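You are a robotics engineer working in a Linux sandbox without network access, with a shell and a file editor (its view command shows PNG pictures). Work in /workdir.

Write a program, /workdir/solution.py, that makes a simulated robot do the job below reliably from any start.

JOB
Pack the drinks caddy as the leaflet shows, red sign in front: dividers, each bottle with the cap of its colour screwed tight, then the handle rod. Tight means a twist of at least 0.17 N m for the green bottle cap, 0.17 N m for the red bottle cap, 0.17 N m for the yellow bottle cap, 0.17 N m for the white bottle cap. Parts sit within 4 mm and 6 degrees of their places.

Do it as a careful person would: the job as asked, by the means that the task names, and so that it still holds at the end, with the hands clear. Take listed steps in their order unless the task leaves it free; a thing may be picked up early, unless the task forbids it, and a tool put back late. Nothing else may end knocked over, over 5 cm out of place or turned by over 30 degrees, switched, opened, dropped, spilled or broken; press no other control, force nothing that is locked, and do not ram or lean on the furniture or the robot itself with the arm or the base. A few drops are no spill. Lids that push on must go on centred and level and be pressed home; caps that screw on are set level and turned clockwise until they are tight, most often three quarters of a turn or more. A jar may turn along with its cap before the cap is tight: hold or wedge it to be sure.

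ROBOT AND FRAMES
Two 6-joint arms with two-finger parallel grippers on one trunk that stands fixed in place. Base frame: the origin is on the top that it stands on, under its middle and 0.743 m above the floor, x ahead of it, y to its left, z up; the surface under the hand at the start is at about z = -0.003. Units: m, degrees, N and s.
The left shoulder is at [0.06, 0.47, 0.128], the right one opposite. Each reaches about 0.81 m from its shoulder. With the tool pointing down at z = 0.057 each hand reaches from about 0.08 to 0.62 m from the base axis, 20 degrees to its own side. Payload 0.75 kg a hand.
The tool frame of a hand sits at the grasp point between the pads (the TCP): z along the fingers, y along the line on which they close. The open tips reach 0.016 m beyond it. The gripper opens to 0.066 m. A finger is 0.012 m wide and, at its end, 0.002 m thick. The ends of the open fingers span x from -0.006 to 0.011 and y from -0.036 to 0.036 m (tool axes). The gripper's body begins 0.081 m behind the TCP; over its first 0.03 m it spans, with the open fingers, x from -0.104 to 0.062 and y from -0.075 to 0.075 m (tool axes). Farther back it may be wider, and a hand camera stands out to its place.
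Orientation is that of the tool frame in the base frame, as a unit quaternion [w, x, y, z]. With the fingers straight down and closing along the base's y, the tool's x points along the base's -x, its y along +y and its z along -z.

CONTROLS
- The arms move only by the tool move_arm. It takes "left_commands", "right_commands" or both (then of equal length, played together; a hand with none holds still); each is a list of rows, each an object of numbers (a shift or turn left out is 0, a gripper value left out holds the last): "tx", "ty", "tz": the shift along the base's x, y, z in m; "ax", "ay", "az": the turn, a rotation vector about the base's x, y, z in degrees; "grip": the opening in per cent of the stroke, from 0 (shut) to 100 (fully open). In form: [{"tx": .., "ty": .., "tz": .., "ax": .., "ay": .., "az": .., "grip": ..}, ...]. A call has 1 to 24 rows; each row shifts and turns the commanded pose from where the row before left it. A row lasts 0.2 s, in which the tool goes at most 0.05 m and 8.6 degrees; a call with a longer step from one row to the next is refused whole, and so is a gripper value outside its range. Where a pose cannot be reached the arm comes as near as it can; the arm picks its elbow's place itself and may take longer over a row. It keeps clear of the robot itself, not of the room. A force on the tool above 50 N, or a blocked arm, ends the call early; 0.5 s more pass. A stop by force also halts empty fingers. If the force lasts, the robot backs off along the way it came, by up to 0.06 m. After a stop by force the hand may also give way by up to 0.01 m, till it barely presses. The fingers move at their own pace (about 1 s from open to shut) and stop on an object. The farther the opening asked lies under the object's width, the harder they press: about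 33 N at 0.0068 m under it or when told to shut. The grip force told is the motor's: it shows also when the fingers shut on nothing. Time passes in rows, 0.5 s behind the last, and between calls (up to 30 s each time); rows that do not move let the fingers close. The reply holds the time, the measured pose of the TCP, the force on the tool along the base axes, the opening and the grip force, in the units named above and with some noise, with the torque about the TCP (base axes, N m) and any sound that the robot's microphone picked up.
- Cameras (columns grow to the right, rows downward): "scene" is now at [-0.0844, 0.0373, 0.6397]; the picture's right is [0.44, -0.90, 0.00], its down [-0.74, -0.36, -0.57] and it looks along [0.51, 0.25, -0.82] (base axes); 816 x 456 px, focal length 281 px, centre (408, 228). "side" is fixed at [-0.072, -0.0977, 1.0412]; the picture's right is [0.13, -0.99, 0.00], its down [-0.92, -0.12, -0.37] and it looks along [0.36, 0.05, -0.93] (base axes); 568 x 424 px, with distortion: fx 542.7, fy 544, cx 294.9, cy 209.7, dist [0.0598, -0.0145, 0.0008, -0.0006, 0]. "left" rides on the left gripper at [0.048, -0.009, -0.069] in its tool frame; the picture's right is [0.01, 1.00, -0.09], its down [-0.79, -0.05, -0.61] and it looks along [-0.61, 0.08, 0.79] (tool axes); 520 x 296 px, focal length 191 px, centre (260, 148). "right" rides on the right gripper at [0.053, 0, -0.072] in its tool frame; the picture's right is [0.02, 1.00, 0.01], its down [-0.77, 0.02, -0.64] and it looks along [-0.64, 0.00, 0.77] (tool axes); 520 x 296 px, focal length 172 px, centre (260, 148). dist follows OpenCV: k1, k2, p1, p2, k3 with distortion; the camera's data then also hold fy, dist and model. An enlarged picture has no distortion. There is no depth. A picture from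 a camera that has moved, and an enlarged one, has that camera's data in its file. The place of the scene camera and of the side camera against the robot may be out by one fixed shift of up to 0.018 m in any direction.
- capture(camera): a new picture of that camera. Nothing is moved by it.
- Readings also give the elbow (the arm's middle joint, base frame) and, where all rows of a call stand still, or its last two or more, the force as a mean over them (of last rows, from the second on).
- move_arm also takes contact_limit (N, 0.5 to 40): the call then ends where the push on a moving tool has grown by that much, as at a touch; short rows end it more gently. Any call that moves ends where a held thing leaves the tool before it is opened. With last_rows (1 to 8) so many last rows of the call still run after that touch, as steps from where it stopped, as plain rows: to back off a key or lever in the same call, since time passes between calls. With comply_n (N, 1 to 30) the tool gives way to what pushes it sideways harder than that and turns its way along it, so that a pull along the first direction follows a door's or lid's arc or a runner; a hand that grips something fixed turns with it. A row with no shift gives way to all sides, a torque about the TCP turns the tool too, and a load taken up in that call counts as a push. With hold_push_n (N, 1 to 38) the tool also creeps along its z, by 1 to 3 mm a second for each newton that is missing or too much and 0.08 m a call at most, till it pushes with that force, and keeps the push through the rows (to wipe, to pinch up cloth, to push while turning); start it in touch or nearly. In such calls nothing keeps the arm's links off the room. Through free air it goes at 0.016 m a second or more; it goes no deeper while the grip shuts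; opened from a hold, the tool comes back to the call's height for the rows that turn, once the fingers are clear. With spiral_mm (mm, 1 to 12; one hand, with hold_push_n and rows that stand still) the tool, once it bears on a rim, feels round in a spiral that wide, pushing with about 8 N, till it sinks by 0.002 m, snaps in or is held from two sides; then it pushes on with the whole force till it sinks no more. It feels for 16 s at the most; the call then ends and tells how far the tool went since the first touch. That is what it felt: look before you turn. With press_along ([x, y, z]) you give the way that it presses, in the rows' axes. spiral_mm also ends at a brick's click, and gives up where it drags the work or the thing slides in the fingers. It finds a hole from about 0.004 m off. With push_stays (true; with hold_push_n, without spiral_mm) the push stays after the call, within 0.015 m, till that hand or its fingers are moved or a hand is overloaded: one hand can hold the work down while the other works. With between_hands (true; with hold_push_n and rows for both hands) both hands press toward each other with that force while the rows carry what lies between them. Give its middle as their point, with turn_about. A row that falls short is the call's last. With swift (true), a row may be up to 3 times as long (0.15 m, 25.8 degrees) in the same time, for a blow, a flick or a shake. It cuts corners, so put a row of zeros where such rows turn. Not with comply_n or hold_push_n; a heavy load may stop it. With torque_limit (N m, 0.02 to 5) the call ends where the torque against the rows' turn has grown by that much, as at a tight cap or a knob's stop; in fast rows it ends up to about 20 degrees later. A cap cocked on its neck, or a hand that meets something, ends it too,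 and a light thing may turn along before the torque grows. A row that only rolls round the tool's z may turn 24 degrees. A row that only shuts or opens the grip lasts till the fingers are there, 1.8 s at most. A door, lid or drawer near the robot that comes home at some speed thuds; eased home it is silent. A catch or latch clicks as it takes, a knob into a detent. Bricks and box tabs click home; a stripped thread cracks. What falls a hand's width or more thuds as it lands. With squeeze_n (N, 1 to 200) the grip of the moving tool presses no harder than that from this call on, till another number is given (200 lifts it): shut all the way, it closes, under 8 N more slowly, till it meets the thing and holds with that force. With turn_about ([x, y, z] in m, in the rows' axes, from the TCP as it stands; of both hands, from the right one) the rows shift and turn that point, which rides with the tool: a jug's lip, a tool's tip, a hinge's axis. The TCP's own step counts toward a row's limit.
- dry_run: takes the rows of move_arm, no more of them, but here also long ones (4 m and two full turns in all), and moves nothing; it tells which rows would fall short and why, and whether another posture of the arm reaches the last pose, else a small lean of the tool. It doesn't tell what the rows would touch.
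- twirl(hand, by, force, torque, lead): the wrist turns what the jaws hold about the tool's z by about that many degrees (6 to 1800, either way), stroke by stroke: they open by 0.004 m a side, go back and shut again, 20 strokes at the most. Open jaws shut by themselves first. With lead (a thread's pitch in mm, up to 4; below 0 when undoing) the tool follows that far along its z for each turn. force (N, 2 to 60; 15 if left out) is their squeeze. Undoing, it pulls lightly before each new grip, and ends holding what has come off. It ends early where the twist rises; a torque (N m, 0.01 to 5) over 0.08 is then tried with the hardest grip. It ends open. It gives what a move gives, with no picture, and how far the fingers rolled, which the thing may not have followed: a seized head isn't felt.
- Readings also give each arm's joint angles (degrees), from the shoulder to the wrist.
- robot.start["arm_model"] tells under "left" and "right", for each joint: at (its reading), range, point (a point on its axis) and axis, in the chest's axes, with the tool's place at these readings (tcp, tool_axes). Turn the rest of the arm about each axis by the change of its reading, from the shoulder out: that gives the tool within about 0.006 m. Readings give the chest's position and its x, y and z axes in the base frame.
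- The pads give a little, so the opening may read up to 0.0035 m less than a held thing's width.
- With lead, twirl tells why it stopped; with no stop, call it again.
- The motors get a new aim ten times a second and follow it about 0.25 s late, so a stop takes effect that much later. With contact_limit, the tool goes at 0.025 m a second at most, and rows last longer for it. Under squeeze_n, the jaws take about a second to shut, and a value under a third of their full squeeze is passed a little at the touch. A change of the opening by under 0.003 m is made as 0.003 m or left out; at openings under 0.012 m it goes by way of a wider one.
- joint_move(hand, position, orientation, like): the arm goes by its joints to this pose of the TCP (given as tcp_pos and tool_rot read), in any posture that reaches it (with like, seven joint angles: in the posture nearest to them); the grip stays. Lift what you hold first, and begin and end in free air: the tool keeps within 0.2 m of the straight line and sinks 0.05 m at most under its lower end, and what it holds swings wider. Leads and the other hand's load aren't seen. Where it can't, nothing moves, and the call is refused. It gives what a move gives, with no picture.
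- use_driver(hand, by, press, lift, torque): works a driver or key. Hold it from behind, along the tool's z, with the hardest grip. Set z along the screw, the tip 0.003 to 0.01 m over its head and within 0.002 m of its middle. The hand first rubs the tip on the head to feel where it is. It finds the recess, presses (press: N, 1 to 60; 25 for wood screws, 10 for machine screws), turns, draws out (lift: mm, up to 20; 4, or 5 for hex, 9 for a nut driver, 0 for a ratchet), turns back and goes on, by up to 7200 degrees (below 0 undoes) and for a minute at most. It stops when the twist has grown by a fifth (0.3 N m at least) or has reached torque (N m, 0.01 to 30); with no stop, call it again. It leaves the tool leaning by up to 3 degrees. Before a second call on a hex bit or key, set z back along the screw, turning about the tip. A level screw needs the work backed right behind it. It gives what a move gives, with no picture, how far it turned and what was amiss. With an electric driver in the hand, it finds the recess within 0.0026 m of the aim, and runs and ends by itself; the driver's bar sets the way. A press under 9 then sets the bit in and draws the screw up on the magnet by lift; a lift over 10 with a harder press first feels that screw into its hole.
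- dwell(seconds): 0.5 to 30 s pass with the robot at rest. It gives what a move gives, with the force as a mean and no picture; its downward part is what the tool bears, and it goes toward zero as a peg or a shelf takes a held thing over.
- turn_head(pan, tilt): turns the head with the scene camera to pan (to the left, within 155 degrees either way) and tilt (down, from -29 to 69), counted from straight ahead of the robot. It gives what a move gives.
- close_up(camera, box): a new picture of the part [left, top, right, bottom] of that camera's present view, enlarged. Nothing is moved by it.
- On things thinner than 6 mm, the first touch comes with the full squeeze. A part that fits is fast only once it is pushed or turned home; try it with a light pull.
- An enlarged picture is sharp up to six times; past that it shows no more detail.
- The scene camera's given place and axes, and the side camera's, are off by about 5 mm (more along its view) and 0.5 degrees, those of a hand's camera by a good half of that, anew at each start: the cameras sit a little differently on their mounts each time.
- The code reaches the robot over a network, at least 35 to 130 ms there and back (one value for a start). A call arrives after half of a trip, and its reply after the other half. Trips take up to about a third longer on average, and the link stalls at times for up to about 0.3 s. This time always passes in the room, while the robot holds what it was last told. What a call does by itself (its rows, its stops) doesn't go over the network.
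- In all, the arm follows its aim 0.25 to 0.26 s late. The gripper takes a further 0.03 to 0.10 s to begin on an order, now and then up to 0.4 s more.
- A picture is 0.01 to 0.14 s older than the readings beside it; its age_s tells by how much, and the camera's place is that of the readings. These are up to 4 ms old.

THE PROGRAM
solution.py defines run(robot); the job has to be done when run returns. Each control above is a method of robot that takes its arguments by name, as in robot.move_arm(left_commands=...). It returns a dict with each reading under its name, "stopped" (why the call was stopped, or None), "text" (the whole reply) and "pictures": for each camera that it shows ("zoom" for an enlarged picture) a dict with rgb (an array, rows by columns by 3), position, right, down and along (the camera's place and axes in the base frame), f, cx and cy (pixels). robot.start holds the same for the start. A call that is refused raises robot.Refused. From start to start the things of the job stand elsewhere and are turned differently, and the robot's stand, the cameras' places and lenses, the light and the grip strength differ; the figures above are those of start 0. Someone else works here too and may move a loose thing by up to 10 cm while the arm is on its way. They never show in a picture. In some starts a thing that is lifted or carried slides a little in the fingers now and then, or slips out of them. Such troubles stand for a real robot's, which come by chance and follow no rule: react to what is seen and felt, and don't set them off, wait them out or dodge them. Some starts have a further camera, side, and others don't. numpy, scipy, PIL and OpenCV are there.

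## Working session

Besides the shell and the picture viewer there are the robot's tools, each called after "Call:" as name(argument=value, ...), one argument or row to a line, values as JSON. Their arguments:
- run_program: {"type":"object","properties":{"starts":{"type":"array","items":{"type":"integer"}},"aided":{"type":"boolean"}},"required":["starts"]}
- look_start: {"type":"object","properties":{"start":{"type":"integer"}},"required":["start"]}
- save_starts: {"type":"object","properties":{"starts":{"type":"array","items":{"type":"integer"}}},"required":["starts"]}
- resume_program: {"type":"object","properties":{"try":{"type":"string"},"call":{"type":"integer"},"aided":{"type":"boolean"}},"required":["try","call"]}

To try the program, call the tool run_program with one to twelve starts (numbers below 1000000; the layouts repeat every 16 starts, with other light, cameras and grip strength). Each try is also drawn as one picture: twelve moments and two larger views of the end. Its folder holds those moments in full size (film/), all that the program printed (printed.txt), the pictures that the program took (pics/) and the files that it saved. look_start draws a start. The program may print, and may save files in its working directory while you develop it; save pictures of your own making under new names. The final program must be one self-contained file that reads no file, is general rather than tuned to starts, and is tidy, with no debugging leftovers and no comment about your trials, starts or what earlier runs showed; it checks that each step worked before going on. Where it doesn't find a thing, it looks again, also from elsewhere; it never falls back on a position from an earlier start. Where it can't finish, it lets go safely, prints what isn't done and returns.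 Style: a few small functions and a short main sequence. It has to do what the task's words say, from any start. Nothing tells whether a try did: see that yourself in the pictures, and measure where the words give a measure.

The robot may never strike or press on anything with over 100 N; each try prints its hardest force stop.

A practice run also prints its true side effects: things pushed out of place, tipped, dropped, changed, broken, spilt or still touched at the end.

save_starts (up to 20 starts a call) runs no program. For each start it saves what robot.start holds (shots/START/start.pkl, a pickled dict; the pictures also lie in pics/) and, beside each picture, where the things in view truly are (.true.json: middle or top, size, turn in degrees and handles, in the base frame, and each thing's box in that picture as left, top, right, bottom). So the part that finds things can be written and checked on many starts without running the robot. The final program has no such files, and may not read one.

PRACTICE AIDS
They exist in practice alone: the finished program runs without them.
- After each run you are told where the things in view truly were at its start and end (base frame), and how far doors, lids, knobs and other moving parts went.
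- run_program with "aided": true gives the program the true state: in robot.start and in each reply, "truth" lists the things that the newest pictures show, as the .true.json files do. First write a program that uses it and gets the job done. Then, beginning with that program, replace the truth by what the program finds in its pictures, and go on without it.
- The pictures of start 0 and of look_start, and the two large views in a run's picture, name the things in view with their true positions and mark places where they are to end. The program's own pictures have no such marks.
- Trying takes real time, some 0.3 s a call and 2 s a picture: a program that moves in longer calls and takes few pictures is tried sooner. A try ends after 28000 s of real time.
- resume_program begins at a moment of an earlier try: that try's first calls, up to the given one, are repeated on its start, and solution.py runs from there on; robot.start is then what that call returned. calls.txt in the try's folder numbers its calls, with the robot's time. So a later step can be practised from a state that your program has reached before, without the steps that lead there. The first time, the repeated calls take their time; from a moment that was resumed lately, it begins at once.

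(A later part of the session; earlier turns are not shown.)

```bash
cd /workdir && sed -n 97,175p runs/046_start54/log.txt | cut -c1-260
```

```text
choose red bottle 0.35 right at [  0.     0.   129.63] z [ 0.18 -0.68 -0.71] x [-0.68 -0.18 -0.71] 0.3s
choose red bottle 0.98 right at [  0.     0.   129.63] z [ 0.18 -0.68 -0.71] x [-0.18  0.68 -0.71] 0.7s
#272 v69 look right red bottle 0.51 ALL0.52  corr [1.17 1.26 4.07] [ 0.83  0.48 -0.39] 2s
choose red bottle 1.03 right at [  0.     0.   129.63] z [ 0.18 -0.68 -0.71] x [-0.18  0.68 -0.71] 0.2s
#274 v70 look right red bottle 0.55 ALL0.49  corr [ 1.45  0.83 -1.21] [-0.9   0.38  0.31] 3s
   #279 feed True 13.2,5.9,-14.7 F5.0 | 10.6,2.6,-10.1 F5.1 | 7.4,2.1,-7.3 F6.3 | 2.4,0.2,-2.4 F4.6 | -0.9,1.5,-0.1 F4.8 turn [-0.09  0.32  0.06]
settle 1 [-0.9 -0.4  0.9] from [-0.9  1.5 -0.1 -0.1  0.3  0.1]
grip 25.2
   #297 feed False -0.2,-0.7,-42.9 F0.7 | 0.3,1.2,-38.9 F-0.3 | 0.1,1.3,-34.4 F1.0 | -0.2,0.8,-30.4 F0.8 | -0.8,0.6,-26.8 F0.3 | -1.0,0.1,-23.8 F2.6 | -0.8,-0.1,-23.7 F11.6 turn [ 0.13  0.13 -0.29]
choose red bottle 1.11 right at [  0.     0.   127.46] z [-0.26  0.   -0.97] x [-0.   -0.97  0.26] 0.3s
#304 v71 look right red bottle 0.50  corr [-3.25 -2.4   0.01] [ 0.23 -1.21  0.2 ] 2s
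choose red bottle 1.15 right at [  0.     0.   127.46] z [-0.26  0.   -0.97] x [-0.   -0.97  0.26] 1.1s
#306 v72 look right red bottle 0.48 ALL0.53  corr [3.5  0.74 1.22] [-0.95  1.18  0.18] 3s
   #311 feed True -7.6,-0.6,-24.6 F2.9 | -5.4,-0.2,-15.5 F2.5 | -2.3,0.1,-9.4 F2.0 | -1.0,0.5,-2.9 F1.2 | 0.8,-0.9,-0.1 F1.9 turn [-0.05  0.23 -0.05]
grip 30.1
Trouble: the fingers missed the red bottle.
#321 v73 caddy [187.63 -34.26  -7.5 ] -90.3 moved [-0.34  0.31  0.03] [ 0.04 -0.13 -0.06] ([0.189, -0.037, 0.093], -90.0)
choose red bottle 1.12 right at [  0.     0.   127.46] z [ 0.22  0.13 -0.97] x [-0.48  0.84 -0.26] 1.0s
choose red bottle 1.12 right at [  0.     0.   127.46] z [ 0.22  0.13 -0.97] x [-0.48  0.84 -0.26] 1.2s
#324 v74 look right red bottle 0.52 ALL0.53  corr [-6.7  -4.23 -1.6 ] [ 1.14 -0.95 -0.75] 4s
choose red bottle 1.15 right at [  0.     0.   127.46] z [ 0.22  0.13 -0.97] x [-0.48  0.84 -0.26] 0.8s
#326 v75 look right red bottle 0.49 ALL0.52  corr [ 0.31 -0.18 -1.54] [ 0.16 -0.11 -0.38] 1s
   #331 feed True 0.6,1.3,-23.7 F2.8 | 2.6,2.6,-17.3 F2.8 | 3.1,1.0,-11.7 F4.0 | 2.0,-0.1,-5.3 F2.1 | 1.6,-1.0,1.4 F2.4 turn [ 0.12 -0.03 -0.38]
settle 1 [0.2 0.4 1.8] from [ 1.6 -1.   1.4  0.1 -0.  -0.4]
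grip 31.7
Trouble: the fingers missed the red bottle.
#339 v76 caddy [187.72 -34.16  -7.47] -90.3 moved [0.09 0.11 0.04] [ 0.02 -0.05 -0.  ] ([0.189, -0.037, 0.093], -90.0)
choose red bottle 1.07 right at [  0.     0.   127.46] z [ 0.26 -0.   -0.97] x [-0.01 -0.97  0.25] 1.4s
choose red bottle 1.07 right at [  0.     0.   127.46] z [ 0.26 -0.   -0.97] x [-0.01 -0.97  0.25] 1.2s
#342 v77 look right red bottle 0.46  corr [7.58 3.26 6.05] [-1.12  1.1   0.83] 3s
choose red bottle 1.15 right at [  0.     0.   127.46] z [ 0.26 -0.   -0.97] x [-0.01 -0.97  0.25] 1.2s
#344 v78 look right red bottle 0.55 ALL0.57  corr [-4.08 -0.82  0.61] [-0.67 -1.9   0.36] 1s
   #350 feed True 8.3,2.3,-22.7 F0.9 | 4.5,-0.0,-18.0 F1.0 | 2.3,-1.0,-14.0 F3.2 | 3.0,-0.1,-7.7 F2.8 | 0.3,0.2,-2.5 F3.8 | -0.4,-0.7,1.4 F1.8 turn [-0.08 -0.21 -0.07]
grip 30.1
Trouble: the fingers missed the red bottle.
#359 v79 caddy [187.73 -34.15  -7.43] -90.2 moved [0.01 0.01 0.04] [ 0.   -0.02  0.01] ([0.189, -0.037, 0.093], -90.0)
choose red bottle 0.92 right at [  0.     0.   127.46] z [-0.13 -0.22 -0.97] x [ 0.83 -0.49  0.26] 1.2s
choose red bottle 0.94 right at [  0.     0.   127.46] z [-0.13 -0.22 -0.97] x [ 0.83 -0.49  0.26] 1.6s
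#362 v80 look right red bottle 0.49 ALL0.50  corr [-3.26  2.93 -2.37] [ 0.85 -0.22 -0.13] 2s
choose red bottle 0.98 right at [  0.     0.   127.46] z [-0.13 -0.22 -0.97] x [ 0.83 -0.49  0.26] 0.4s
#364 v81 look right red bottle 0.47 ALL0.50  corr [-0.93 -0.34  0.74] [ 0.14 -0.89  0.07] 1s
   #370 feed True -4.6,-6.9,-28.6 F2.5 | -2.7,-5.5,-23.2 F3.0 | -2.2,-4.7,-16.8 F2.5 | -1.8,-2.7,-9.1 F2.2 | -0.2,-1.7,-3.7 F3.2 | -0.4,0.7,0.4 F1.7 turn [ 0.   -0.17  0.29]
grip 33.5
Trouble: the fingers missed the red bottle.
#377 v82 caddy [187.74 -34.14  -7.39] -90.2 moved [0.   0.   0.04] [ 0.   -0.01  0.01] ([0.189, -0.037, 0.093], -90.0)
choose red bottle 0.85 right at [  0.     0.   127.46] z [ 0.13  0.22 -0.97] x [ 0.83 -0.49  0.26] 0.6s
choose red bottle 0.87 right at [  0.     0.   127.46] z [ 0.13  0.22 -0.97] x [ 0.83 -0.49  0.26] 0.4s
#381 v83 look right red bottle 0.49 ALL0.52  corr [-1.95  7.09  4.39] [-1.66  0.82  0.11] 4s
choose red bottle 0.98 right at [  0.     0.   127.46] z [ 0.13  0.22 -0.97] x [ 0.83 -0.49  0.26] 0.8s
#383 v84 look right red bottle 0.57 ALL0.57  corr [ 1.36 -5.05 -1.41] [ 1.09 -0.81 -0.03] 3s
   #389 feed True 2.4,9.5,-21.9 F1.6 | 1.6,4.6,-18.1 F3.0 | 1.0,2.6,-12.4 F2.1 | 0.5,1.8,-7.3 F2.9 | -0.2,-0.1,-2.1 F2.9 | -0.7,-1.4,0.6 F4.1 turn [-0.35 -0.05 -0.24]
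   #390 MOVED red bottle 6 5 0 -6 0
grip 32.3
Trouble: the fingers missed the red bottle.
#398 v85 caddy [187.72 -34.14  -7.37] -90.2 moved [-0.02  0.01  0.03] [ 0.   -0.   -0.01] ([0.189, -0.037, 0.093], -90.0)
choose red bottle 0.77 right at [  0.     0.   127.46] z [ 0.22  0.13 -0.97] x [-0.48  0.84 -0.26] 1.3s
choose red bottle 0.77 right at [  0.     0.   127.46] z [ 0.22  0.13 -0.97] x [-0.48  0.84 -0.26] 0.8s
#401 v86 look right red bottle 0.53 ALL0.52  corr [ 0.18 -6.99 -4.71] [ 1.07  1.75 -0.85] 4s
choose red bottle 1.07 right at [  0.     0.   127.46] z [-0.25 -0.07 -0.97] x [-0.24  0.94 -0.26] 1.6s
#404 v87 look right red bottle 0.59  corr [10.62  1.72 -2.12] [0.16 1.22 0.96] 6s
   #409 feed True -11.3,-2.9,-18.4 F2.3 | -5.5,-1.4,-14.8 F3.3 | -2.3,0.5,-9.0 F1.0 | -1.5,-0.2,-5.3 F2.0 | 1.1,0.2,0.1 F1.8 turn [-0.29  0.29 -0.09]
grip 25.2
#419 v89 look right caddy 0.63 load 0.57 est [ 47.03 -80.35 167.62  -2.51] true [ 47. -79. 163.  -3.] tilt 2 corr [-8.57  4.82  1.18] [-0.78 -1.55 -0.48] 4s
   #423 feed True 19.8,4.1,3.9 F-3.3 | 11.1,4.5,4.0 F-5.9 | 5.9,3.9,2.4 F-0.1 | -1.9,-1.0,-4.0 F2.0 turn [-0.65  0.06  0.04]
#425 v91 look right caddy 0.66 load 0.52 est [ 41.57 -47.7  174.86   1.15] true [ 42. -47. 170.   0.] tilt 1 corr [ 0.91 -0.36  0.12] [-0.24  0.24  0.22] 2s
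   #428 feed True 14.0,4.7,-6.1 F5.4 | 7.0,2.7,-0.5 F4.3 | -1.3,0.0,0.3 F6.5 turn [-0.1   0.11  0.42]
#430 v93 look right caddy 0.65 load 0.60 est [ 31.7  -25.72 171.02  -0.6 ] true [ 31. -26. 166.  -2.] tilt 1 corr [ 0.39 -0.62  0.13] [ 0.3  -0.06  0.21] 2s
   #434 feed True -2.2,-0.1,-13.8 F-2.4 | -1.6,-0.4,-11.5 F0.9 | 0.9,0.2,-6.6 F1.4 | 0.8,0.7,0.2 F0.8 turn [ 0.29 -0.25 -0.11]
#436 v95 look right caddy 0.69 load 0.57 est [ 31.83 -27.52 155.05   0.05] true [ 31. -28. 150.  -1.] tilt 0 corr [ 0.13  0.17 -0.43] [-0.11 -0.06 -0.05] 5s
   #437 feed True -0.0,0.1,-0.9 F0.5 turn [0.36 0.04 0.01]
#439 v97 look right caddy 0.69 load 0.56 est [ 31.45 -27.25 146.45  -0.72] true [ 31. -27. 142.  -1.] tilt 0 corr [ 0.17 -0.01 -0.33] [-0.07  0.07 -0.13] 2s
   #442 feed True -0.2,1.5,-8.6 F0.4 | -0.0,-0.3,-3.6 F-0.1 | 0.2,0.5,0.5 F0.1 turn [ 0.23  0.02 -0.14]
#444 v99 look right caddy 0.69 load 0.58 est [ 32.08 -27.17 130.79  -0.56] true [ 32. -27. 127.  -1.] tilt 0 corr [ 0.29 -0.07 -0.53] [ 0.02 -0.   -0.24] 3s
   #456 feed False 1.0,0.3,-51.6 F-0.1 | -0.3,-0.1,-47.7 F-0.4 | -0.3,-0.3,-41.7 F-0.7 | -0.5,0.2,-38.1 F-0.1 | -0.5,-0.6,-33.8 F0.7 | -0.4,-0.3,-30.0 F0.4 | -0.0,-1.2,-25.9 F0.2 | 0.3,0.2,-21.1 F1.5 | 0.4,-0.8,-14.4 F0.9 | 1.0,0.6,-8.1 F0.9 | 1.7,1.1,-1.2 F1.
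#458 v101 look right caddy 0.68 load 0.61 est [ 31.38 -28.52  72.82  -0.8 ] true [ 31. -28.  70.   0.] tilt 0 corr [ 0.39 -0.23 -1.4 ] [ 0.05 -0.09  0.03] 4s
#462 v103 look right red bottle 0.61  corr [-0.57  0.32  1.07] [-0.1  -0.02  0.01] 1s
DONE est [ 31.55 -28.12  72.79   0.15] true [ 31. -28.  70.   1.] tilt 0 315s
CHECKPOINT 5 462 time 565.5
choose yellow bottle 0.77 right at [  0.     0.   128.55] z [ 0.5  -0.   -0.87] x [-0.    0.86  0.5 ] 0.2s
```

```bash
cd /workdir && sed -n 413,590p runs/046_start55/log.txt | cut -c1-230
```

```text
CHECKPOINT 19 1682 time 1625.8
choose rod 0.76 left at [-22.62   0.     0.94] z [ 0.34  0.   -0.94] x [-0.01  0.94 -0.34] 0.0s
#1690 v239 look left rod 0.89  corr [11.01 -1.16 -4.74] [-1.74  1.87 -2.4 ] 1s
choose rod 0.82 left at [-22.62   0.     0.94] z [ 0.34  0.   -0.94] x [-0.01  0.94 -0.34] 0.0s
#1692 v240 look left rod 0.92  corr [ 0.11 -0.29  1.45] [-0.02 -0.1  -0.28] 1s
   #1698 feed True -9.3,-0.1,-23.5 F1.9 | -6.5,-0.9,-16.7 F2.7 | -5.4,-0.5,-12.4 F2.7 | -2.2,-0.3,-7.1 F3.2 | 0.2,-0.4,-1.5 F3.5 | 0.3,0.5,1.8 F3.7 turn [ 0.13  0.16 -0.16]
grip 12.2
#1703 v242 look left caddy 0.71 load 0.82 est [-187.67    4.87  167.97    3.77] true [-187.27    4.47  166.      4.  ] tilt 6 corr [0.53 0.21 0.19] [ 2.53 -4.73  3.1 ] 2s
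   #1711 feed True -5.4,-22.3,-1.0 F-0.6 | -0.6,-18.9,0.1 F0.7 | -1.5,-17.1,4.4 F4.5 | 0.1,-13.9,1.5 F3.9 | 0.4,-9.5,-0.7 F4.9 | 0.2,-6.2,0.1 F4.9 | 0.1,-1.2,0.0 F3.5 | -1.1,0.7,0.5 F5.1 turn [-0.06  0.41  0.16]
#1713 v244 look left caddy 0.72 load 0.79 est [-156.86    0.53  166.64   -0.6 ] true [-158.08   -0.52  165.     -1.  ] tilt 1 corr [-0.35 -1.8  -1.52] [ 0.11  0.56 -0.54] 2s
   #1715 feed True 1.0,-4.3,0.9 F4.3 | 1.3,-0.2,0.2 F5.2 turn [ 0.05 -0.12  0.07]
#1717 v246 look left caddy 0.72 load 0.80 est [-149.59   -0.65  168.69   -0.02] true [-150.05   -1.24  167.      0.  ] tilt 1 corr [ 0.6  -0.28  0.31] [ 0.03 -0.09  0.01] 2s
   #1721 feed True -0.3,-10.7,-0.4 F4.9 | -0.2,-6.0,-0.1 F4.6 | 0.2,-1.7,-0.0 F4.1 | 0.3,1.8,-0.8 F6.0 turn [0.09 0.12 0.15]
#1723 v248 look left caddy 0.73 load 0.80 est [-133.79    0.89  169.52   -0.06] true [-134.09    0.32  169.      0.  ] tilt 0 corr [ 1.03  0.29 -0.18] [ 0.07 -0.1   0.1 ] 2s
#1725 v250 look left caddy 0.73 load 0.80 est [-133.71    1.05  169.18   -0.03] true [-134.09    0.32  168.      0.  ] tilt 0 corr [ 0.15  0.09 -0.12] [-0.02  0.05  0.06] 4s
   #1728 feed True -0.4,-6.6,0.1 F4.3 | 0.4,-2.7,0.5 F5.4 | -0.3,1.0,0.4 F4.8 turn [-0.08  0.26  0.12]
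#1730 v252 look left caddy 0.72 load 0.77 est [-121.79    0.71  168.74   -0.14] true [-123.1    0.7  167.     0. ] tilt 1 corr [ 0.17 -0.46  0.1 ] [ 0.03 -0.3  -0.01] 2s
#1732 v254 look left caddy 0.73 load 0.79 est [-121.6     0.86  168.68   -0.25] true [-123.1    0.7  167.     0. ] tilt 1 corr [ 0.13  0.08 -0.03] [ 0.    0.03 -0.03] 4s
   #1737 feed True -0.2,-13.7,-1.0 F4.4 | 0.3,-10.6,-0.4 F5.5 | 0.1,-5.8,-0.5 F4.9 | 0.4,-1.5,-0.5 F6.0 | 0.4,2.4,-0.6 F6.0 turn [ 0.22 -0.06  0.36]
#1739 v256 look left caddy 0.72 load 0.78 est [-101.04    1.05  168.86   -0.32] true [-102.08    0.44  168.      0.  ] tilt 1 corr [ 1.56  0.29 -0.63] [-0.02  0.07 -0.08] 2s
#1741 v258 look left caddy 0.72 load 0.80 est [-101.13    1.07  168.73   -0.29] true [-102.08    0.44  168.      0.  ] tilt 1 corr [ 0.19 -0.12 -0.05] [-0.03  0.04 -0.02] 4s
   #1746 feed True -0.5,-15.3,-0.6 F4.9 | -0.2,-11.0,-0.4 F7.1 | -0.2,-6.4,-0.1 F6.7 | 0.1,-3.0,-0.0 F6.7 | -0.5,1.0,-0.3 F6.7 turn [-0.09  0.22 -0.02]
#1748 v260 look left caddy 0.72 load 0.81 est [-83.24   0.92 168.52   0.3 ] true [-83.09   1.1  169.     0.  ] tilt 1 corr [1.41 0.55 0.08] [-0.3  -0.12 -0.12] 2s
#1750 v262 look left caddy 0.72 load 0.81 est [-82.84   0.78 168.31   0.34] true [-83.09   1.1  169.     0.  ] tilt 1 corr [-0.19 -0.39  0.1 ] [ 0.01 -0.07 -0.02] 3s
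   #1751 MOVED caddy 2 -1 0 -3 0
   #1756 feed True -1.6,-17.0,0.2 F6.8 | -0.3,-13.4,0.8 F6.7 | -0.4,-9.7,0.4 F7.7 | -0.6,-6.5,0.2 F6.1 | -0.2,-2.0,0.3 F6.5 | -0.1,1.6,0.2 F6.7 turn [ 0.04  0.11 -0.06]
#1758 v264 look left caddy 0.71 load 0.82 est [-60.31   0.56 168.49   0.23] true [-61.02  -1.2  168.     1.  ] tilt 1 corr [ 1.07  0.48 -0.19] [0.02 0.04 0.05] 2s
choose rod 0.75 left at [31.11  0.    0.94] z [ 0.34  0.   -0.94] x [ 0.    0.94 -0.34] 0.0s
#1767 v266 look left rod 0.76  corr [ 2.41  0.14 -2.13] [-0.46 -0.17  0.88] 3s
choose rod 0.80 left at [31.11  0.    0.94] z [ 0.34  0.   -0.94] x [ 0.    0.94 -0.34] 0.0s
#1770 v268 look left rod 0.76  corr [-0.11  0.19  0.68] [ 0.12 -0.09 -0.22] 2s
   #1776 feed True 1.5,-7.8,-26.7 F2.9 | 1.5,-6.7,-21.0 F3.3 | 0.5,-3.7,-15.1 F2.8 | 0.6,-3.6,-9.3 F2.5 | -0.4,-1.0,-4.3 F3.1 | -1.5,-0.4,2.5 F2.2 turn [ 0.2   0.1  -0.37]
settle 3 [ 0.2 -0.8  0.8] from [-1.5 -0.4  2.5  0.2  0.1 -0.4]
grip 12.4
#1782 v270 look left caddy 0.69 load 0.78 est [-59.8   -0.37 168.43   0.54] true [-61.02  -1.2  168.     1.  ] tilt 2 corr [-0.43  0.1   0.69] [ 0.13 -0.24 -0.08] 2s
   #1785 feed True -0.3,-7.9,0.6 F8.1 | -0.5,-2.4,-0.4 F7.1 | 1.0,1.4,-0.5 F7.5 turn [ 0.3  -0.19  0.25]
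#1787 v272 look left caddy 0.68 load 0.75 est [-48.05  -0.13 168.13  -0.49] true [-49.04  -0.57 169.     0.  ] tilt 1 corr [ 0.38 -0.44  0.01] [ 0.11  0.22 -0.22] 2s
   #1790 feed True 0.2,-7.3,0.9 F7.7 | 0.1,-2.7,0.6 F8.2 | 0.5,0.6,-0.7 F8.2 turn [ 0.11  0.06 -0.29]
#1792 v274 look left caddy 0.70 load 0.81 est [-36.27  -0.17 169.56   0.33] true [-37.    -0.94 169.     1.  ] tilt 2 corr [ 0.79  0.13 -0.37] [-0.21 -0.37  0.23] 2s
   #1795 feed True -0.7,-5.1,0.1 F8.5 | 0.8,-1.4,0.1 F8.9 | -0.6,1.0,0.2 F9.0 turn [ 0.01 -0.24 -0.32]
#1797 v276 look left caddy 0.70 load 0.82 est [-24.91   0.28 169.95   0.25] true [-26.02  -0.36 168.     1.  ] tilt 1 corr [0.35 0.03 0.23] [ 0.55 -0.06  0.15] 2s
   #1800 MOVED caddy 2 -6 0 0 0
   #1800 feed True -0.4,-7.3,-2.2 F1.5 | -0.7,-5.3,-1.9 F10.5 | -1.1,-0.3,-0.7 F10.2 turn [0.25 0.19 0.  ]
#1802 v278 look left caddy 0.71 load 0.82 est [-18.01   0.1  169.99   0.69] true [-20.02  -0.05 169.     0.  ] tilt 2 corr [ 0.52  0.25 -0.27] [ 0.22 -0.1   0.22] 2s
   #1804 MOVED caddy -2 6 0 -1 0
   #1805 MOVED caddy 0 8 0 1 0
   #1806 MOVED caddy 1 5 0 -1 0
   #1806 feed True 1.6,22.2,-0.7 F10.3 | 3.6,14.6,3.4 F9.2 | 2.1,6.3,3.7 F10.6 | 0.5,-1.4,4.5 F9.3 turn [-0.82 -0.37 -0.13]
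#1808 v280 look left caddy 0.71 load 0.84 est [-24.01  -0.38 167.7   -0.19] true [-26.08   0.18 166.     0.  ] tilt 4 corr [-2.28 -0.92  0.55] [ 0.06  0.06 -0.49] 3s
   #1809 feed True -0.8,10.7,-1.0 F-6.7 turn [-0.88 -0.07 -0.37]
#1811 v282 look left caddy 0.71 load 0.82 est [-24.81  -0.3  170.06   0.16] true [-27.07   0.11 169.     0.  ] tilt 1 corr [-0.89 -0.44 -0.89] [-0.09 -0.02 -0.22] 3s
   #1815 MOVED caddy 1 -5 0 -1 0
   #1816 MOVED caddy 0 -5 0 0 0
   #1816 feed True -1.5,-10.0,-1.8 F-2.9 | -0.0,-9.1,-2.1 F5.1 | -1.7,-6.1,-3.1 F8.8 | -3.1,-2.8,-1.4 F8.3 | -2.8,2.1,-0.7 F8.6 turn [ 0.24  0.55 -0.17]
#1818 v284 look left caddy 0.70 load 0.84 est [-20.48   0.69 169.73   1.48] true [-22.18   1.07 169.     2.  ] tilt 1 corr [ 0.72  0.34 -0.44] [0.07 0.12 0.14] 2s
   #1820 MOVED caddy -1 8 0 2 0
   #1821 MOVED caddy 0 7 0 0 0
   #1822 MOVED caddy 1 8 0 -1 0
   #1822 feed True 3.1,20.1,1.6 F8.5 | 5.1,13.0,1.5 F9.5 | 4.5,5.9,1.7 F9.0 | 1.1,-1.5,1.5 F10.3 turn [-0.06 -0.4  -0.35]
#1824 v286 look left caddy 0.70 load 0.85 est [-20.75  -1.05 168.69  -0.73] true [-22.02  -0.54 167.    -1.  ] tilt 2 corr [-2.08 -0.79  0.28] [-0.04 -0.19 -0.23] 3s
   #1825 feed True 0.5,14.8,0.1 F-6.8 turn [-1.02  0.16  0.06]
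#1827 v288 look left caddy 0.70 load 0.83 est [-20.32  -0.73 169.97  -0.13] true [-23.08   0.39 169.     0.  ] tilt 0 corr [-0.66 -0.39 -0.2 ] [ 0.   -0.03  0.02] 3s
   #1830 MOVED caddy 2 -4 0 -1 0
   #1831 feed True -1.1,-7.1,-0.5 F-3.1 | -2.0,-5.7,-2.0 F2.9 | -2.9,-2.8,-1.8 F7.5 | -3.2,0.8,-1.1 F9.2 turn [0.3  0.42 0.01]
#1833 v290 look left caddy 0.69 load 0.86 est [-18.52   0.44 169.85   1.14] true [-21.18   1.16 169.     1.  ] tilt 1 corr [ 0.31  0.52 -0.15] [-0.1   0.1  -0.02] 4s
   #1835 MOVED caddy -2 5 0 0 0
   #1836 MOVED caddy 1 6 0 0 0
   #1837 MOVED caddy 1 10 0 -1 0
   #1837 feed True 2.6,21.6,0.9 F9.4 | 4.0,14.7,0.3 F9.0 | 2.3,8.4,1.0 F8.9 | 1.5,-1.5,2.2 F8.9 turn [-0.54  0.09  0.09]
#1839 v292 look left caddy 0.69 load 0.80 est [-19.85  -0.48 168.07   0.13] true [-22.09  -0.31 168.     0.  ] tilt 1 corr [-1.94 -0.54  0.36] [-0.56  0.18 -0.33] 3s
   #1839 feed True  turn [-2.22 -0.15 -0.13]
#1841 v294 look left caddy 0.69 load 0.81 est [-19.92  -0.52 168.03   0.18] true [-22.09  -0.31 168.     0.  ] tilt 1 corr [ 0.01  0.32 -0.08] [-0.08 -0.02 -0.02] 4s
   #1845 MOVED caddy 1 -6 0 0 0
   #1845 feed True -3.4,-6.1,0.7 F-2.7 | -2.8,-4.6,-1.0 F2.7 | -2.5,-2.8,-0.7 F7.2 | -1.6,1.4,-0.7 F8.2 turn [0.05 0.41 0.05]
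#1847 v296 look left caddy 0.69 load 0.86 est [-16.15  -0.4  169.48   0.47] true [-19.1   0.  169.    0. ] tilt 1 corr [-0.67 -0.33 -0.39] [ 0.4  -0.2   0.02] 2s
   #1849 MOVED caddy 0 -4 0 0 0
   #1851 MOVED caddy 0 -6 0 0 0
   #1853 MOVED caddy 0 -4 0 0 0
settle 7 [-0.6  0.1 -1.3]
#1856 v298 look left caddy 0.69 load 0.85 est [-13.29  -0.74 169.25   0.35] true [-16.12   0.32 169.     0.  ] tilt 0 corr [ 0.79 -0.69 -0.59] [ 0.12  0.1  -0.1 ] 2s
   #1858 MOVED caddy 0 -4 0 -1 0
   #1860 MOVED caddy -1 -6 0 0 0
settle 6 [ 0.3 -0.3 -1.2]
#1864 v300 look left caddy 0.69 load 0.84 est [-12.77  -0.25 169.12  -0.15] true [-15.13   0.16 168.     0.  ] tilt 0 corr [ 0.37 -0.04 -0.31] [-0.07 -0.01 -0.36] 2s
   #1865 MOVED caddy 0 -5 0 0 0
   #1867 MOVED caddy 0 -6 0 0 0
settle 6 [-0.7 -0.2 -1.2]
#1872 v302 look left caddy 0.69 load 0.85 est [-12.82  -0.43 168.99  -0.24] true [-15.13   0.42 168.     0.  ] tilt 0 corr [ 0.28  0.19 -0.58] [-0.    0.03  0.02] 3s
   #1873 MOVED caddy 0 -6 0 1 0
   #1875 MOVED caddy -1 -6 0 0 0
   #1878 MOVED caddy 0 -4 0 0 0
settle 6 [ 0.2  0.1 -1.7]
#1880 v304 look left caddy 0.70 load 0.83 est [-12.8   -0.19 168.7   -0.39] true [-14.13   0.53 168.     0.  ] tilt 0 corr [ 0.97 -0.04 -0.64] [-0.02  0.01 -0.13] 3s
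   #1882 MOVED rod -1 8 -6 -2 72
#1885 v306 look left rod 0.77  corr [ 0.19  0.11 -0.28] [-0.83  0.39  0.29] 4s
Trouble: the rod is not centred.
#1894 v307 caddy [190.35 -54.4   -0.6 ] -95.2 moved [-0.1  -2.05 -0.06] [ 0.07 -0.03 -1.45] ([0.202, -0.047, 0.092], -96.0)
choose rod 0.97 left at [31.11  0.    0.94] z [ 0.5   0.   -0.87] x [ 0.08  0.86 -0.5 ] 0.0s
#1899 v309 look left rod 0.80  corr [ 5.54 -0.22  2.74] [ 0.35  0.09 -0.05] 4s
choose rod 1.01 left at [31.11  0.    0.94] z [ 0.5   0.   -0.87] x [ 0.08  0.86 -0.5 ] 0.0s
#1902 v311 look left rod 0.80  corr [-0.29  0.86 -0.09] [ 0.22 -0.22 -0.07] 3s
   #1908 feed True -1.4,-7.8,-24.9 F2.2 | -1.0,-7.3,-19.9 F2.1 | -0.3,-4.6,-14.7 F2.2 | 0.4,-2.7,-10.5 F3.1 | 0.0,-1.4,-2.6 F1.4 | 0.0,-1.2,2.0 F1.7 turn [-0.36 -0.14  0.21]
settle 4 [0.7 0.3 2.9] from [ 0.  -1.2  2.  -0.4 -0.1  0.2]
grip 12.4
#1915 v313 look left caddy 0.71 load 0.86 est [-17.43  -1.91 162.61  -2.28] true [-21.98  -1.31 161.    -2.  ] tilt 72 corr [-0.84  0.06  0.78] [ 0.7 -0.4 -0.2] 3s
   #1916 feed True 3.5,29.8,13.4 F-9.4 turn [-2.06  1.43  0.77]
#1918 v315 look left caddy 0.71 load 0.86 est [-17.05  -1.89 162.45  -1.83] true [-20.99  -1.2  162.    -2.  ] tilt 71 corr [-2.99 -1.4  -1.56] [-0.04 -0.09 -0.7 ] 2s
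   #1919 MOVED caddy -2 -4 0 1 0
   #1920 feed True 1.2,-3.4,13.6 F-4.9 | 1.3,-0.0,11.0 F-3.8 turn [-0.81 -0.54 -0.4 ]
#1922 v317 look left caddy 0.70 load 0.66 est [-19.41  -1.73 159.21  -1.52] true [-22.    -0.92 163.    -1.  ] tilt 68 corr [-2.48  0.08 -0.44] [ 0.   -0.01 -0.23] 4s
   #1923 MOVED caddy -4 1 0 2 0
   #1924 MOVED caddy -1 4 0 1 0
   #1926 feed True 6.6,16.2,13.5 F8.9 | 6.8,9.5,13.2 F9.5 | 4.9,1.5,10.0 F9.8 | 3.2,-1.1,7.9 F10.1 turn [-0.42 -0.17 -0.04]
#1928 v319 look left caddy 0.71 load 0.51 est [-30.34   0.93 162.86  -3.79] true [-33.95  -1.78 166.    -2.  ] tilt 65 corr [-2.43 -2.74 -1.7 ] [-1.03  1.03  0.24] 3s
   #1929 feed True -2.8,4.5,4.6 F-8.4 turn [-0.46 -0.54  0.57]
#1931 v321 look left caddy 0.70 load 0.55 est [-30.77   3.05 165.19  -0.33] true [-34.11   1.22 167.     1.  ] tilt 66 corr [-0.2  -0.79  0.05] [-0.22  0.08 -0.3 ] 2s
   #1933 feed True -3.3,-3.9,3.9 F-2.8 | 0.7,-0.9,0.7 F2.3 turn [-0.25  0.14 -0.38]
#1935 v323 look left caddy 0.70 load 0.51 est [-29.67   2.45 166.38  -0.65] true [-34.01   0.41 170.     1.  ] tilt 66 corr [ 0.96 -0.26 -0.33] [-0.25 -0.02 -0.19] 2s
   #1936 MOVED caddy -2 -3 0 1 0
   #1939 feed True 0.7,-13.6,-8.3 F7.3 | 0.3,-9.1,-8.2 F4.6 | -1.1,-4.3,-7.8 F8.0 | -0.6,-0.4,-2.7 F9.1 turn [ 0.29  0.07 -0.09]
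#1941 v325 look left caddy 0.71 load 0.66 est [-16.32   1.36 170.88   0.97] true [-21.01   0.63 171.     1.  ] tilt 63 corr [ 1.29 -0.27  0.12] [-0.09 -0.11  0.14] 2s
settle 8 [ 1.1 -0.2 -0.6]
ALIAS rod [-0.11 17.99  0.05] [-0.    0.04  0.04]
#1951 v327 look left caddy 0.69 load 0.82 est [-20.12   0.1  167.87  -0.13] true [ -8.    -0.14 169.     0.  ] tilt 62 corr [ 1.29  1.25 -0.88] [ 0.61 -0.28 -0.18] 4s
   #1954 MOVED caddy 1 -4 0 1 0
settle 7 [-0.5 -0.7 -0.9]
ALIAS rod [  0.08 -14.55  -0.12] [ 0.01 -0.13 -0.15]
#1960 v329 look left caddy 0.70 load 0.77 est [ 10.24   0.74 168.54  -0.49] true [ 10.  -0. 169.   0.] tilt 62 corr [1.12 0.4  0.  ] [0.23 0.21 0.05] 2s
   #1964 MOVED caddy -1 6 0 0 0
   #1967 MOVED caddy -1 4 0 0 0
settle 7 [ 1.1  0.  -0. ]
#1969 v331 look left caddy 0.70 load 0.79 est [  9.62   0.33 167.97  -0.1 ] true [ 10.   0. 169.   0.] tilt 62 corr [-0.53 -0.64 -0.1 ] [ 0.12 -0.02 -0.07] 2s
   #1971 MOVED caddy 0 5 0 0 0
settle 4 [-0.5  0.1  0.3]
#1975 v333 look left caddy 0.70 load 0.79 est [  9.41   0.33 167.94  -0.17] true [  9.  -1. 169.   0.] tilt 62 corr [-0.66 -0.45  0.28] [ 0.06 -0.05 -0.1 ] 2s
   #1976 MOVED caddy 0 4 0 0 0
#1979 v335 look left rod 0.77  corr [0.75 0.63 0.27] [-0.11  0.2   0.21] 4s
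Trouble: the rod is not centred.
#1988 v336 caddy [179.95 -41.71  -0.88] -89.4 moved [ 0.04 -0.11 -0.05] [ 0.06 -0.09 -0.35] ([0.192, -0.034, 0.092], -90.0)
choose rod 0.72 left at [31.11  0.    0.94] z [ 0.5   0.   -0.87] x [-0.01  0.87 -0.5 ] 0.0s
#1993 v338 look left rod 0.77  corr [5.04 0.96 1.24] [ 0.   -0.48  0.85] 3s
choose rod 0.84 left at [31.11  0.    0.94] z [ 0.34  0.   -0.94] x [-0.01  0.94 -0.34] 0.0s
#1996 v340 look left rod 0.76  corr [1.14 1.59 1.62] [ 0.2   0.05 -0.04] 2s
   #2002 feed True -2.1,-8.1,-24.3 F-0.8 | -1.4,-4.8,-23.7 F2.0 | -0.2,-5.1,-12.1 F1.3 | -0.5,-3.6,-10.9 F2.4 | 0.5,-2.4,-5.4 F1.3 | -0.3,0.4,0.6 F2.2 turn [-0.03 -0.3  -0.06]
grip 12.2
#2005 v342 look left caddy 0.71 load 0.79 est [  9.18   0.54 168.2   -0.64] true [ 10.   0. 168.   0.] tilt 61 corr [-1.25  0.52  0.58] [-0.11 -0.17 -0.45] 2s
   #2005 feed True  turn [-0.59  0.69  0.64]
#2007 v344 look left caddy 0.70 load 0.77 est [  9.54   0.48 168.26  -0.6 ] true [ 10.   0. 168.   0.] tilt 61 corr [-0.29 -0.18  0.29] [-0.03 -0.   -0.16] 4s
   #2007 feed True  turn [-0.54  0.74  0.6 ]
#2009 v346 look left caddy 0.70 load 0.77 est [  9.68   0.51 168.22  -0.65] true [ 10.   0. 168.   0.] tilt 61 corr [-0.06 -0.12  0.05] [ 0.02  0.02 -0.04] 3s
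   #2012 MOVED caddy -3 4 0 0 0
   #2015 MOVED caddy 0 4 0 0 0
settle 14 [ 1.3 -0.7 -0. ]
#2025 v348 look left caddy 0.71 load 0.77 est [  8.75   0.46 168.26  -0.3 ] true [  9.   0. 169.   1.] tilt 59 corr [ 0.07 -0.33 -0.05] [-0.08 -0.03  0.12] 5s
   #2027 MOVED caddy 3 5 0 1 0
   #2029 MOVED caddy 0 4 0 0 0
   #2035 MOVED caddy -2 3 0 0 0
settle 14 [-1.1  0.1 -0.7]
#2041 v350 look left caddy 0.71 load 0.79 est [ 10.89  -0.2  168.7   -0.6 ] true [ 10.    -0.17 169.     0.  ] tilt 59 corr [-0.43  0.58  0.24] [ 0.1  -0.03 -0.01] 2s
   #2044 MOVED caddy -4 4 0 0 0
   #2048 MOVED caddy -1 5 0 0 0
   #2054 MOVED caddy 3 2 0 1 0
settle 13 [ 0.5 -1.3  0.2]
#2056 v352 look left caddy 0.71 load 0.79 est [ 10.11   0.86 168.33  -0.69] true [ 10.03   0.65 169.    -1.  ] tilt 58 corr [-0.63 -0.79  0.24] [-0.01  0.01 -0.16] 3s
   #2058 MOVED caddy 4 4 0 1 0
   #2060 MOVED caddy 0 4 0 0 0
   #2068 MOVED caddy -2 3 0 -1 0
settle 14 [ 0.9  0.1 -0.2]
#2072 v354 look left caddy 0.70 load 0.79 est [  9.73   0.33 168.22  -0.25] true [  8.99  -0.31 168.     0.  ] tilt 58 corr [ 0.3   0.78 -0.31] [ 0.09 -0.05 -0.04] 2s
   #2073 MOVED caddy -6 -1 0 -2 0
   #2073 MOVED rod -3 -1 1 -2 -24
   #2074 MOVED rod -2 12 -1 -1 98
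ALIAS rod [ 0.12 12.14 -0.1 ] [-0.    0.   -0.17]
#2077 v356 look left rod 0.75  corr [ 1.1  -0.66 -0.51] [-0.26  0.02  0.59] 3s
DONE est [ -1.77  -0.09 168.13  -0.33] true [ -2.    -0.03 167.     0.  ] tilt 132 595s
CHECKPOINT 20 2077 time 1964.2
```

```bash
cd /workdir && cat src/b_shapes.py | sed -n 95,194p
```

```text
    solids, marks = [grid((-60.4, 60.4), (-50.7, 50.7), (0, FLOOR))], []
    for e in (-1, 1):
        end = (e * 60.4, e * 69.5)
        solids += [grid((-69.5, 69.5), (e * 50.7, e * 57), (0, WALL_TOP)),
                   grid(end, (-57, 57), (0, WALL_TOP)),
                   grid(end, (-15.5, 15.5), (WALL_TOP, 166.5)),
                   prism(circle(CADDY_TOP - HOLE_Z) + (0, HOLE_Z), 0, *end)]
        marks.append(prism(circle(7.6, 24) + (0, HOLE_Z), 0, *end))
        for rib in ((-5.2, -3.2), (3.2, 5.2)):
            solids += [grid((e * 57.7, e * 60.4), rib, (FLOOR, RIB_TOP)),
                       grid(rib, (e * 48, e * 50.7), (FLOOR, RIB_TOP))]
    return Shape(solids, marks)


def divider_shape(half, slot_on_top):
    top = DIVIDER_TOP
    side = [(half - 2, 0), (half, 4), (half, top - 18), (half - 18, top)]
    side += [(5, top), (3, top - 4), (3, 0)] if slot_on_top else [(3, top), (3, 4), (5, 0)]
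    bridge = grid((-3, 3), (-2.5, 2.5), (0, 30) if slot_on_top else (30, top))
    return Shape([prism(np.array(side) * (e, 1), 1, -2.5, 2.5) for e in (-1, 1)] + [bridge])


def bottle_shape():
    body = np.vstack([prism(rounded(21, 16, 6.5), 2, 0), prism(rounded(25, 20, 6.5), 2, 3, 91.5),
                      prism(circle(15, 16), 2, 107)])
    collar, neck = prism(circle(16.6), 2, 107, 108.7), prism(circle(13), 2, 108.7, NECK_TOP)
    label = grid((-18, 18), (-20.1, 20.1), (51, 79.3))
    return Shape([body, collar, neck], [label], crease=0.3, aliases=[pose(R=rot(0, 0, yaw)) for yaw in range(20, 180, 20)])


def fingertip_shape(opening):
    """The last 26 mm of both fingers, in the tool frame."""
    g = opening / 2
    tips = Shape([np.vstack([grid((-1.3, 8.3), (e * g, e * (g + 1.8)), (16,)),
                             grid((-9.3, 14.2), (e * (g + 1.9), e * (g + 11.5)), (-10,))])
                  for e in (-1, 1)], spacing=1, crease=-1)
    tips.n2[tips.points[:, 2] < -9] = tips.n1[tips.points[:, 2] < -9]
    return tips


@lru_cache(None)
def hand_shape(opening):
    """Fingers, rail, wrist and camera bracket, in the tool frame."""
    g = opening / 2
    sections = ((16, -1.3, 8.3, 0, 2), (-38, -19, 25, 3.5, 24), (-60, -28, 34, 5, 26), (-81, -18, 24, 5, 26))
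    fingers = [np.vstack([grid((x0, x1), (e * (g + y0), e * (g + y1)), (z,)) for z, x0, x1, y0, y1 in sections])
               for e in (-1, 1)]
    boxes = (((-33, 24), (-75, 75), (-110, -81)), ((-38, 24), (-30, 30), (-230, -110)),
             ((-108, -38), (-22, 22), (-158, -111)), ((24, 62), (-10, 10), (-110, -85)))
    return Shape(fingers + [grid(*b) for b in boxes], spacing=200)


CADDY, BOTTLE = caddy_shape(), bottle_shape()
LONG, SHORT = divider_shape(60, True), divider_shape(50, False)
CAP = Shape([prism(circle(17.4), 2, 0, 17.3)])
ROD = Shape([np.vstack([prism(circle(7, 24), 0, 4 - ROD_END, ROD_END - 4),
                        prism(circle(5.2, 24), 0, -ROD_END, ROD_END)])],
            way=(1, 0, 0), tip=(ROD_END, 0, 0), aliases=[pose((x * MM, 0, 0)) for x in range(-27, 28, 3) if x])


class Body(Placed):
    """A shape in the room."""

    def __init__(self, name, shape, seat=np.eye(4), scale=1.0, carrier=None):
        super().__init__(seat, carrier)
        self.name, self.shape, self.scale, self.known = name, shape, scale, False
        self.aliases, self.height, self.disproved = shape.aliases, None, []

    def stand(self, height):
        """Take it to rest upright on its carrier, at that height."""
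        self.height, self.seat = height, pose((*self.seat[:2, 3], height), rot(0, 0, heading(self.seat)))

    def fallen(self):
        return self.shape is not ROD and self.T[2, 2] < 0.9

    def frame(self):
        return pose(self.world(self.shape.middle)) if self.fallen() and not self.carrier else super().frame()

    def world(self, points):
        return apply(self.T, np.asarray(points) * self.scale * MM)

    def local(self, points):
        return apply(inv(self.T), points) / (self.scale * MM)

    def at(self, point, R=np.eye(3)):
        """The seat, on this body, of a frame at one of its points."""
        return pose(np.asarray(point) * self.scale * MM, R)

    def bounds(self, margin=0.0):
        corners = self.shape.corners
        return self.world(grid(*zip(corners.min(0) - margin, corners.max(0) + margin)))

    def distance(self, other):
        """How near another body comes, in mm, up to what counts as roomy."""
        if norm(self.local(other.world(other.shape.middle)) - self.shape.middle) > 1.1 * (self.shape.radius + other.shape.radius) + ROOMY:
            return ROOMY
        return min(self.shape.distance(self.local(other.world(other.shape.points[::3]))),
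                   other.shape.distance(other.local(self.world(self.shape.corners))))
```

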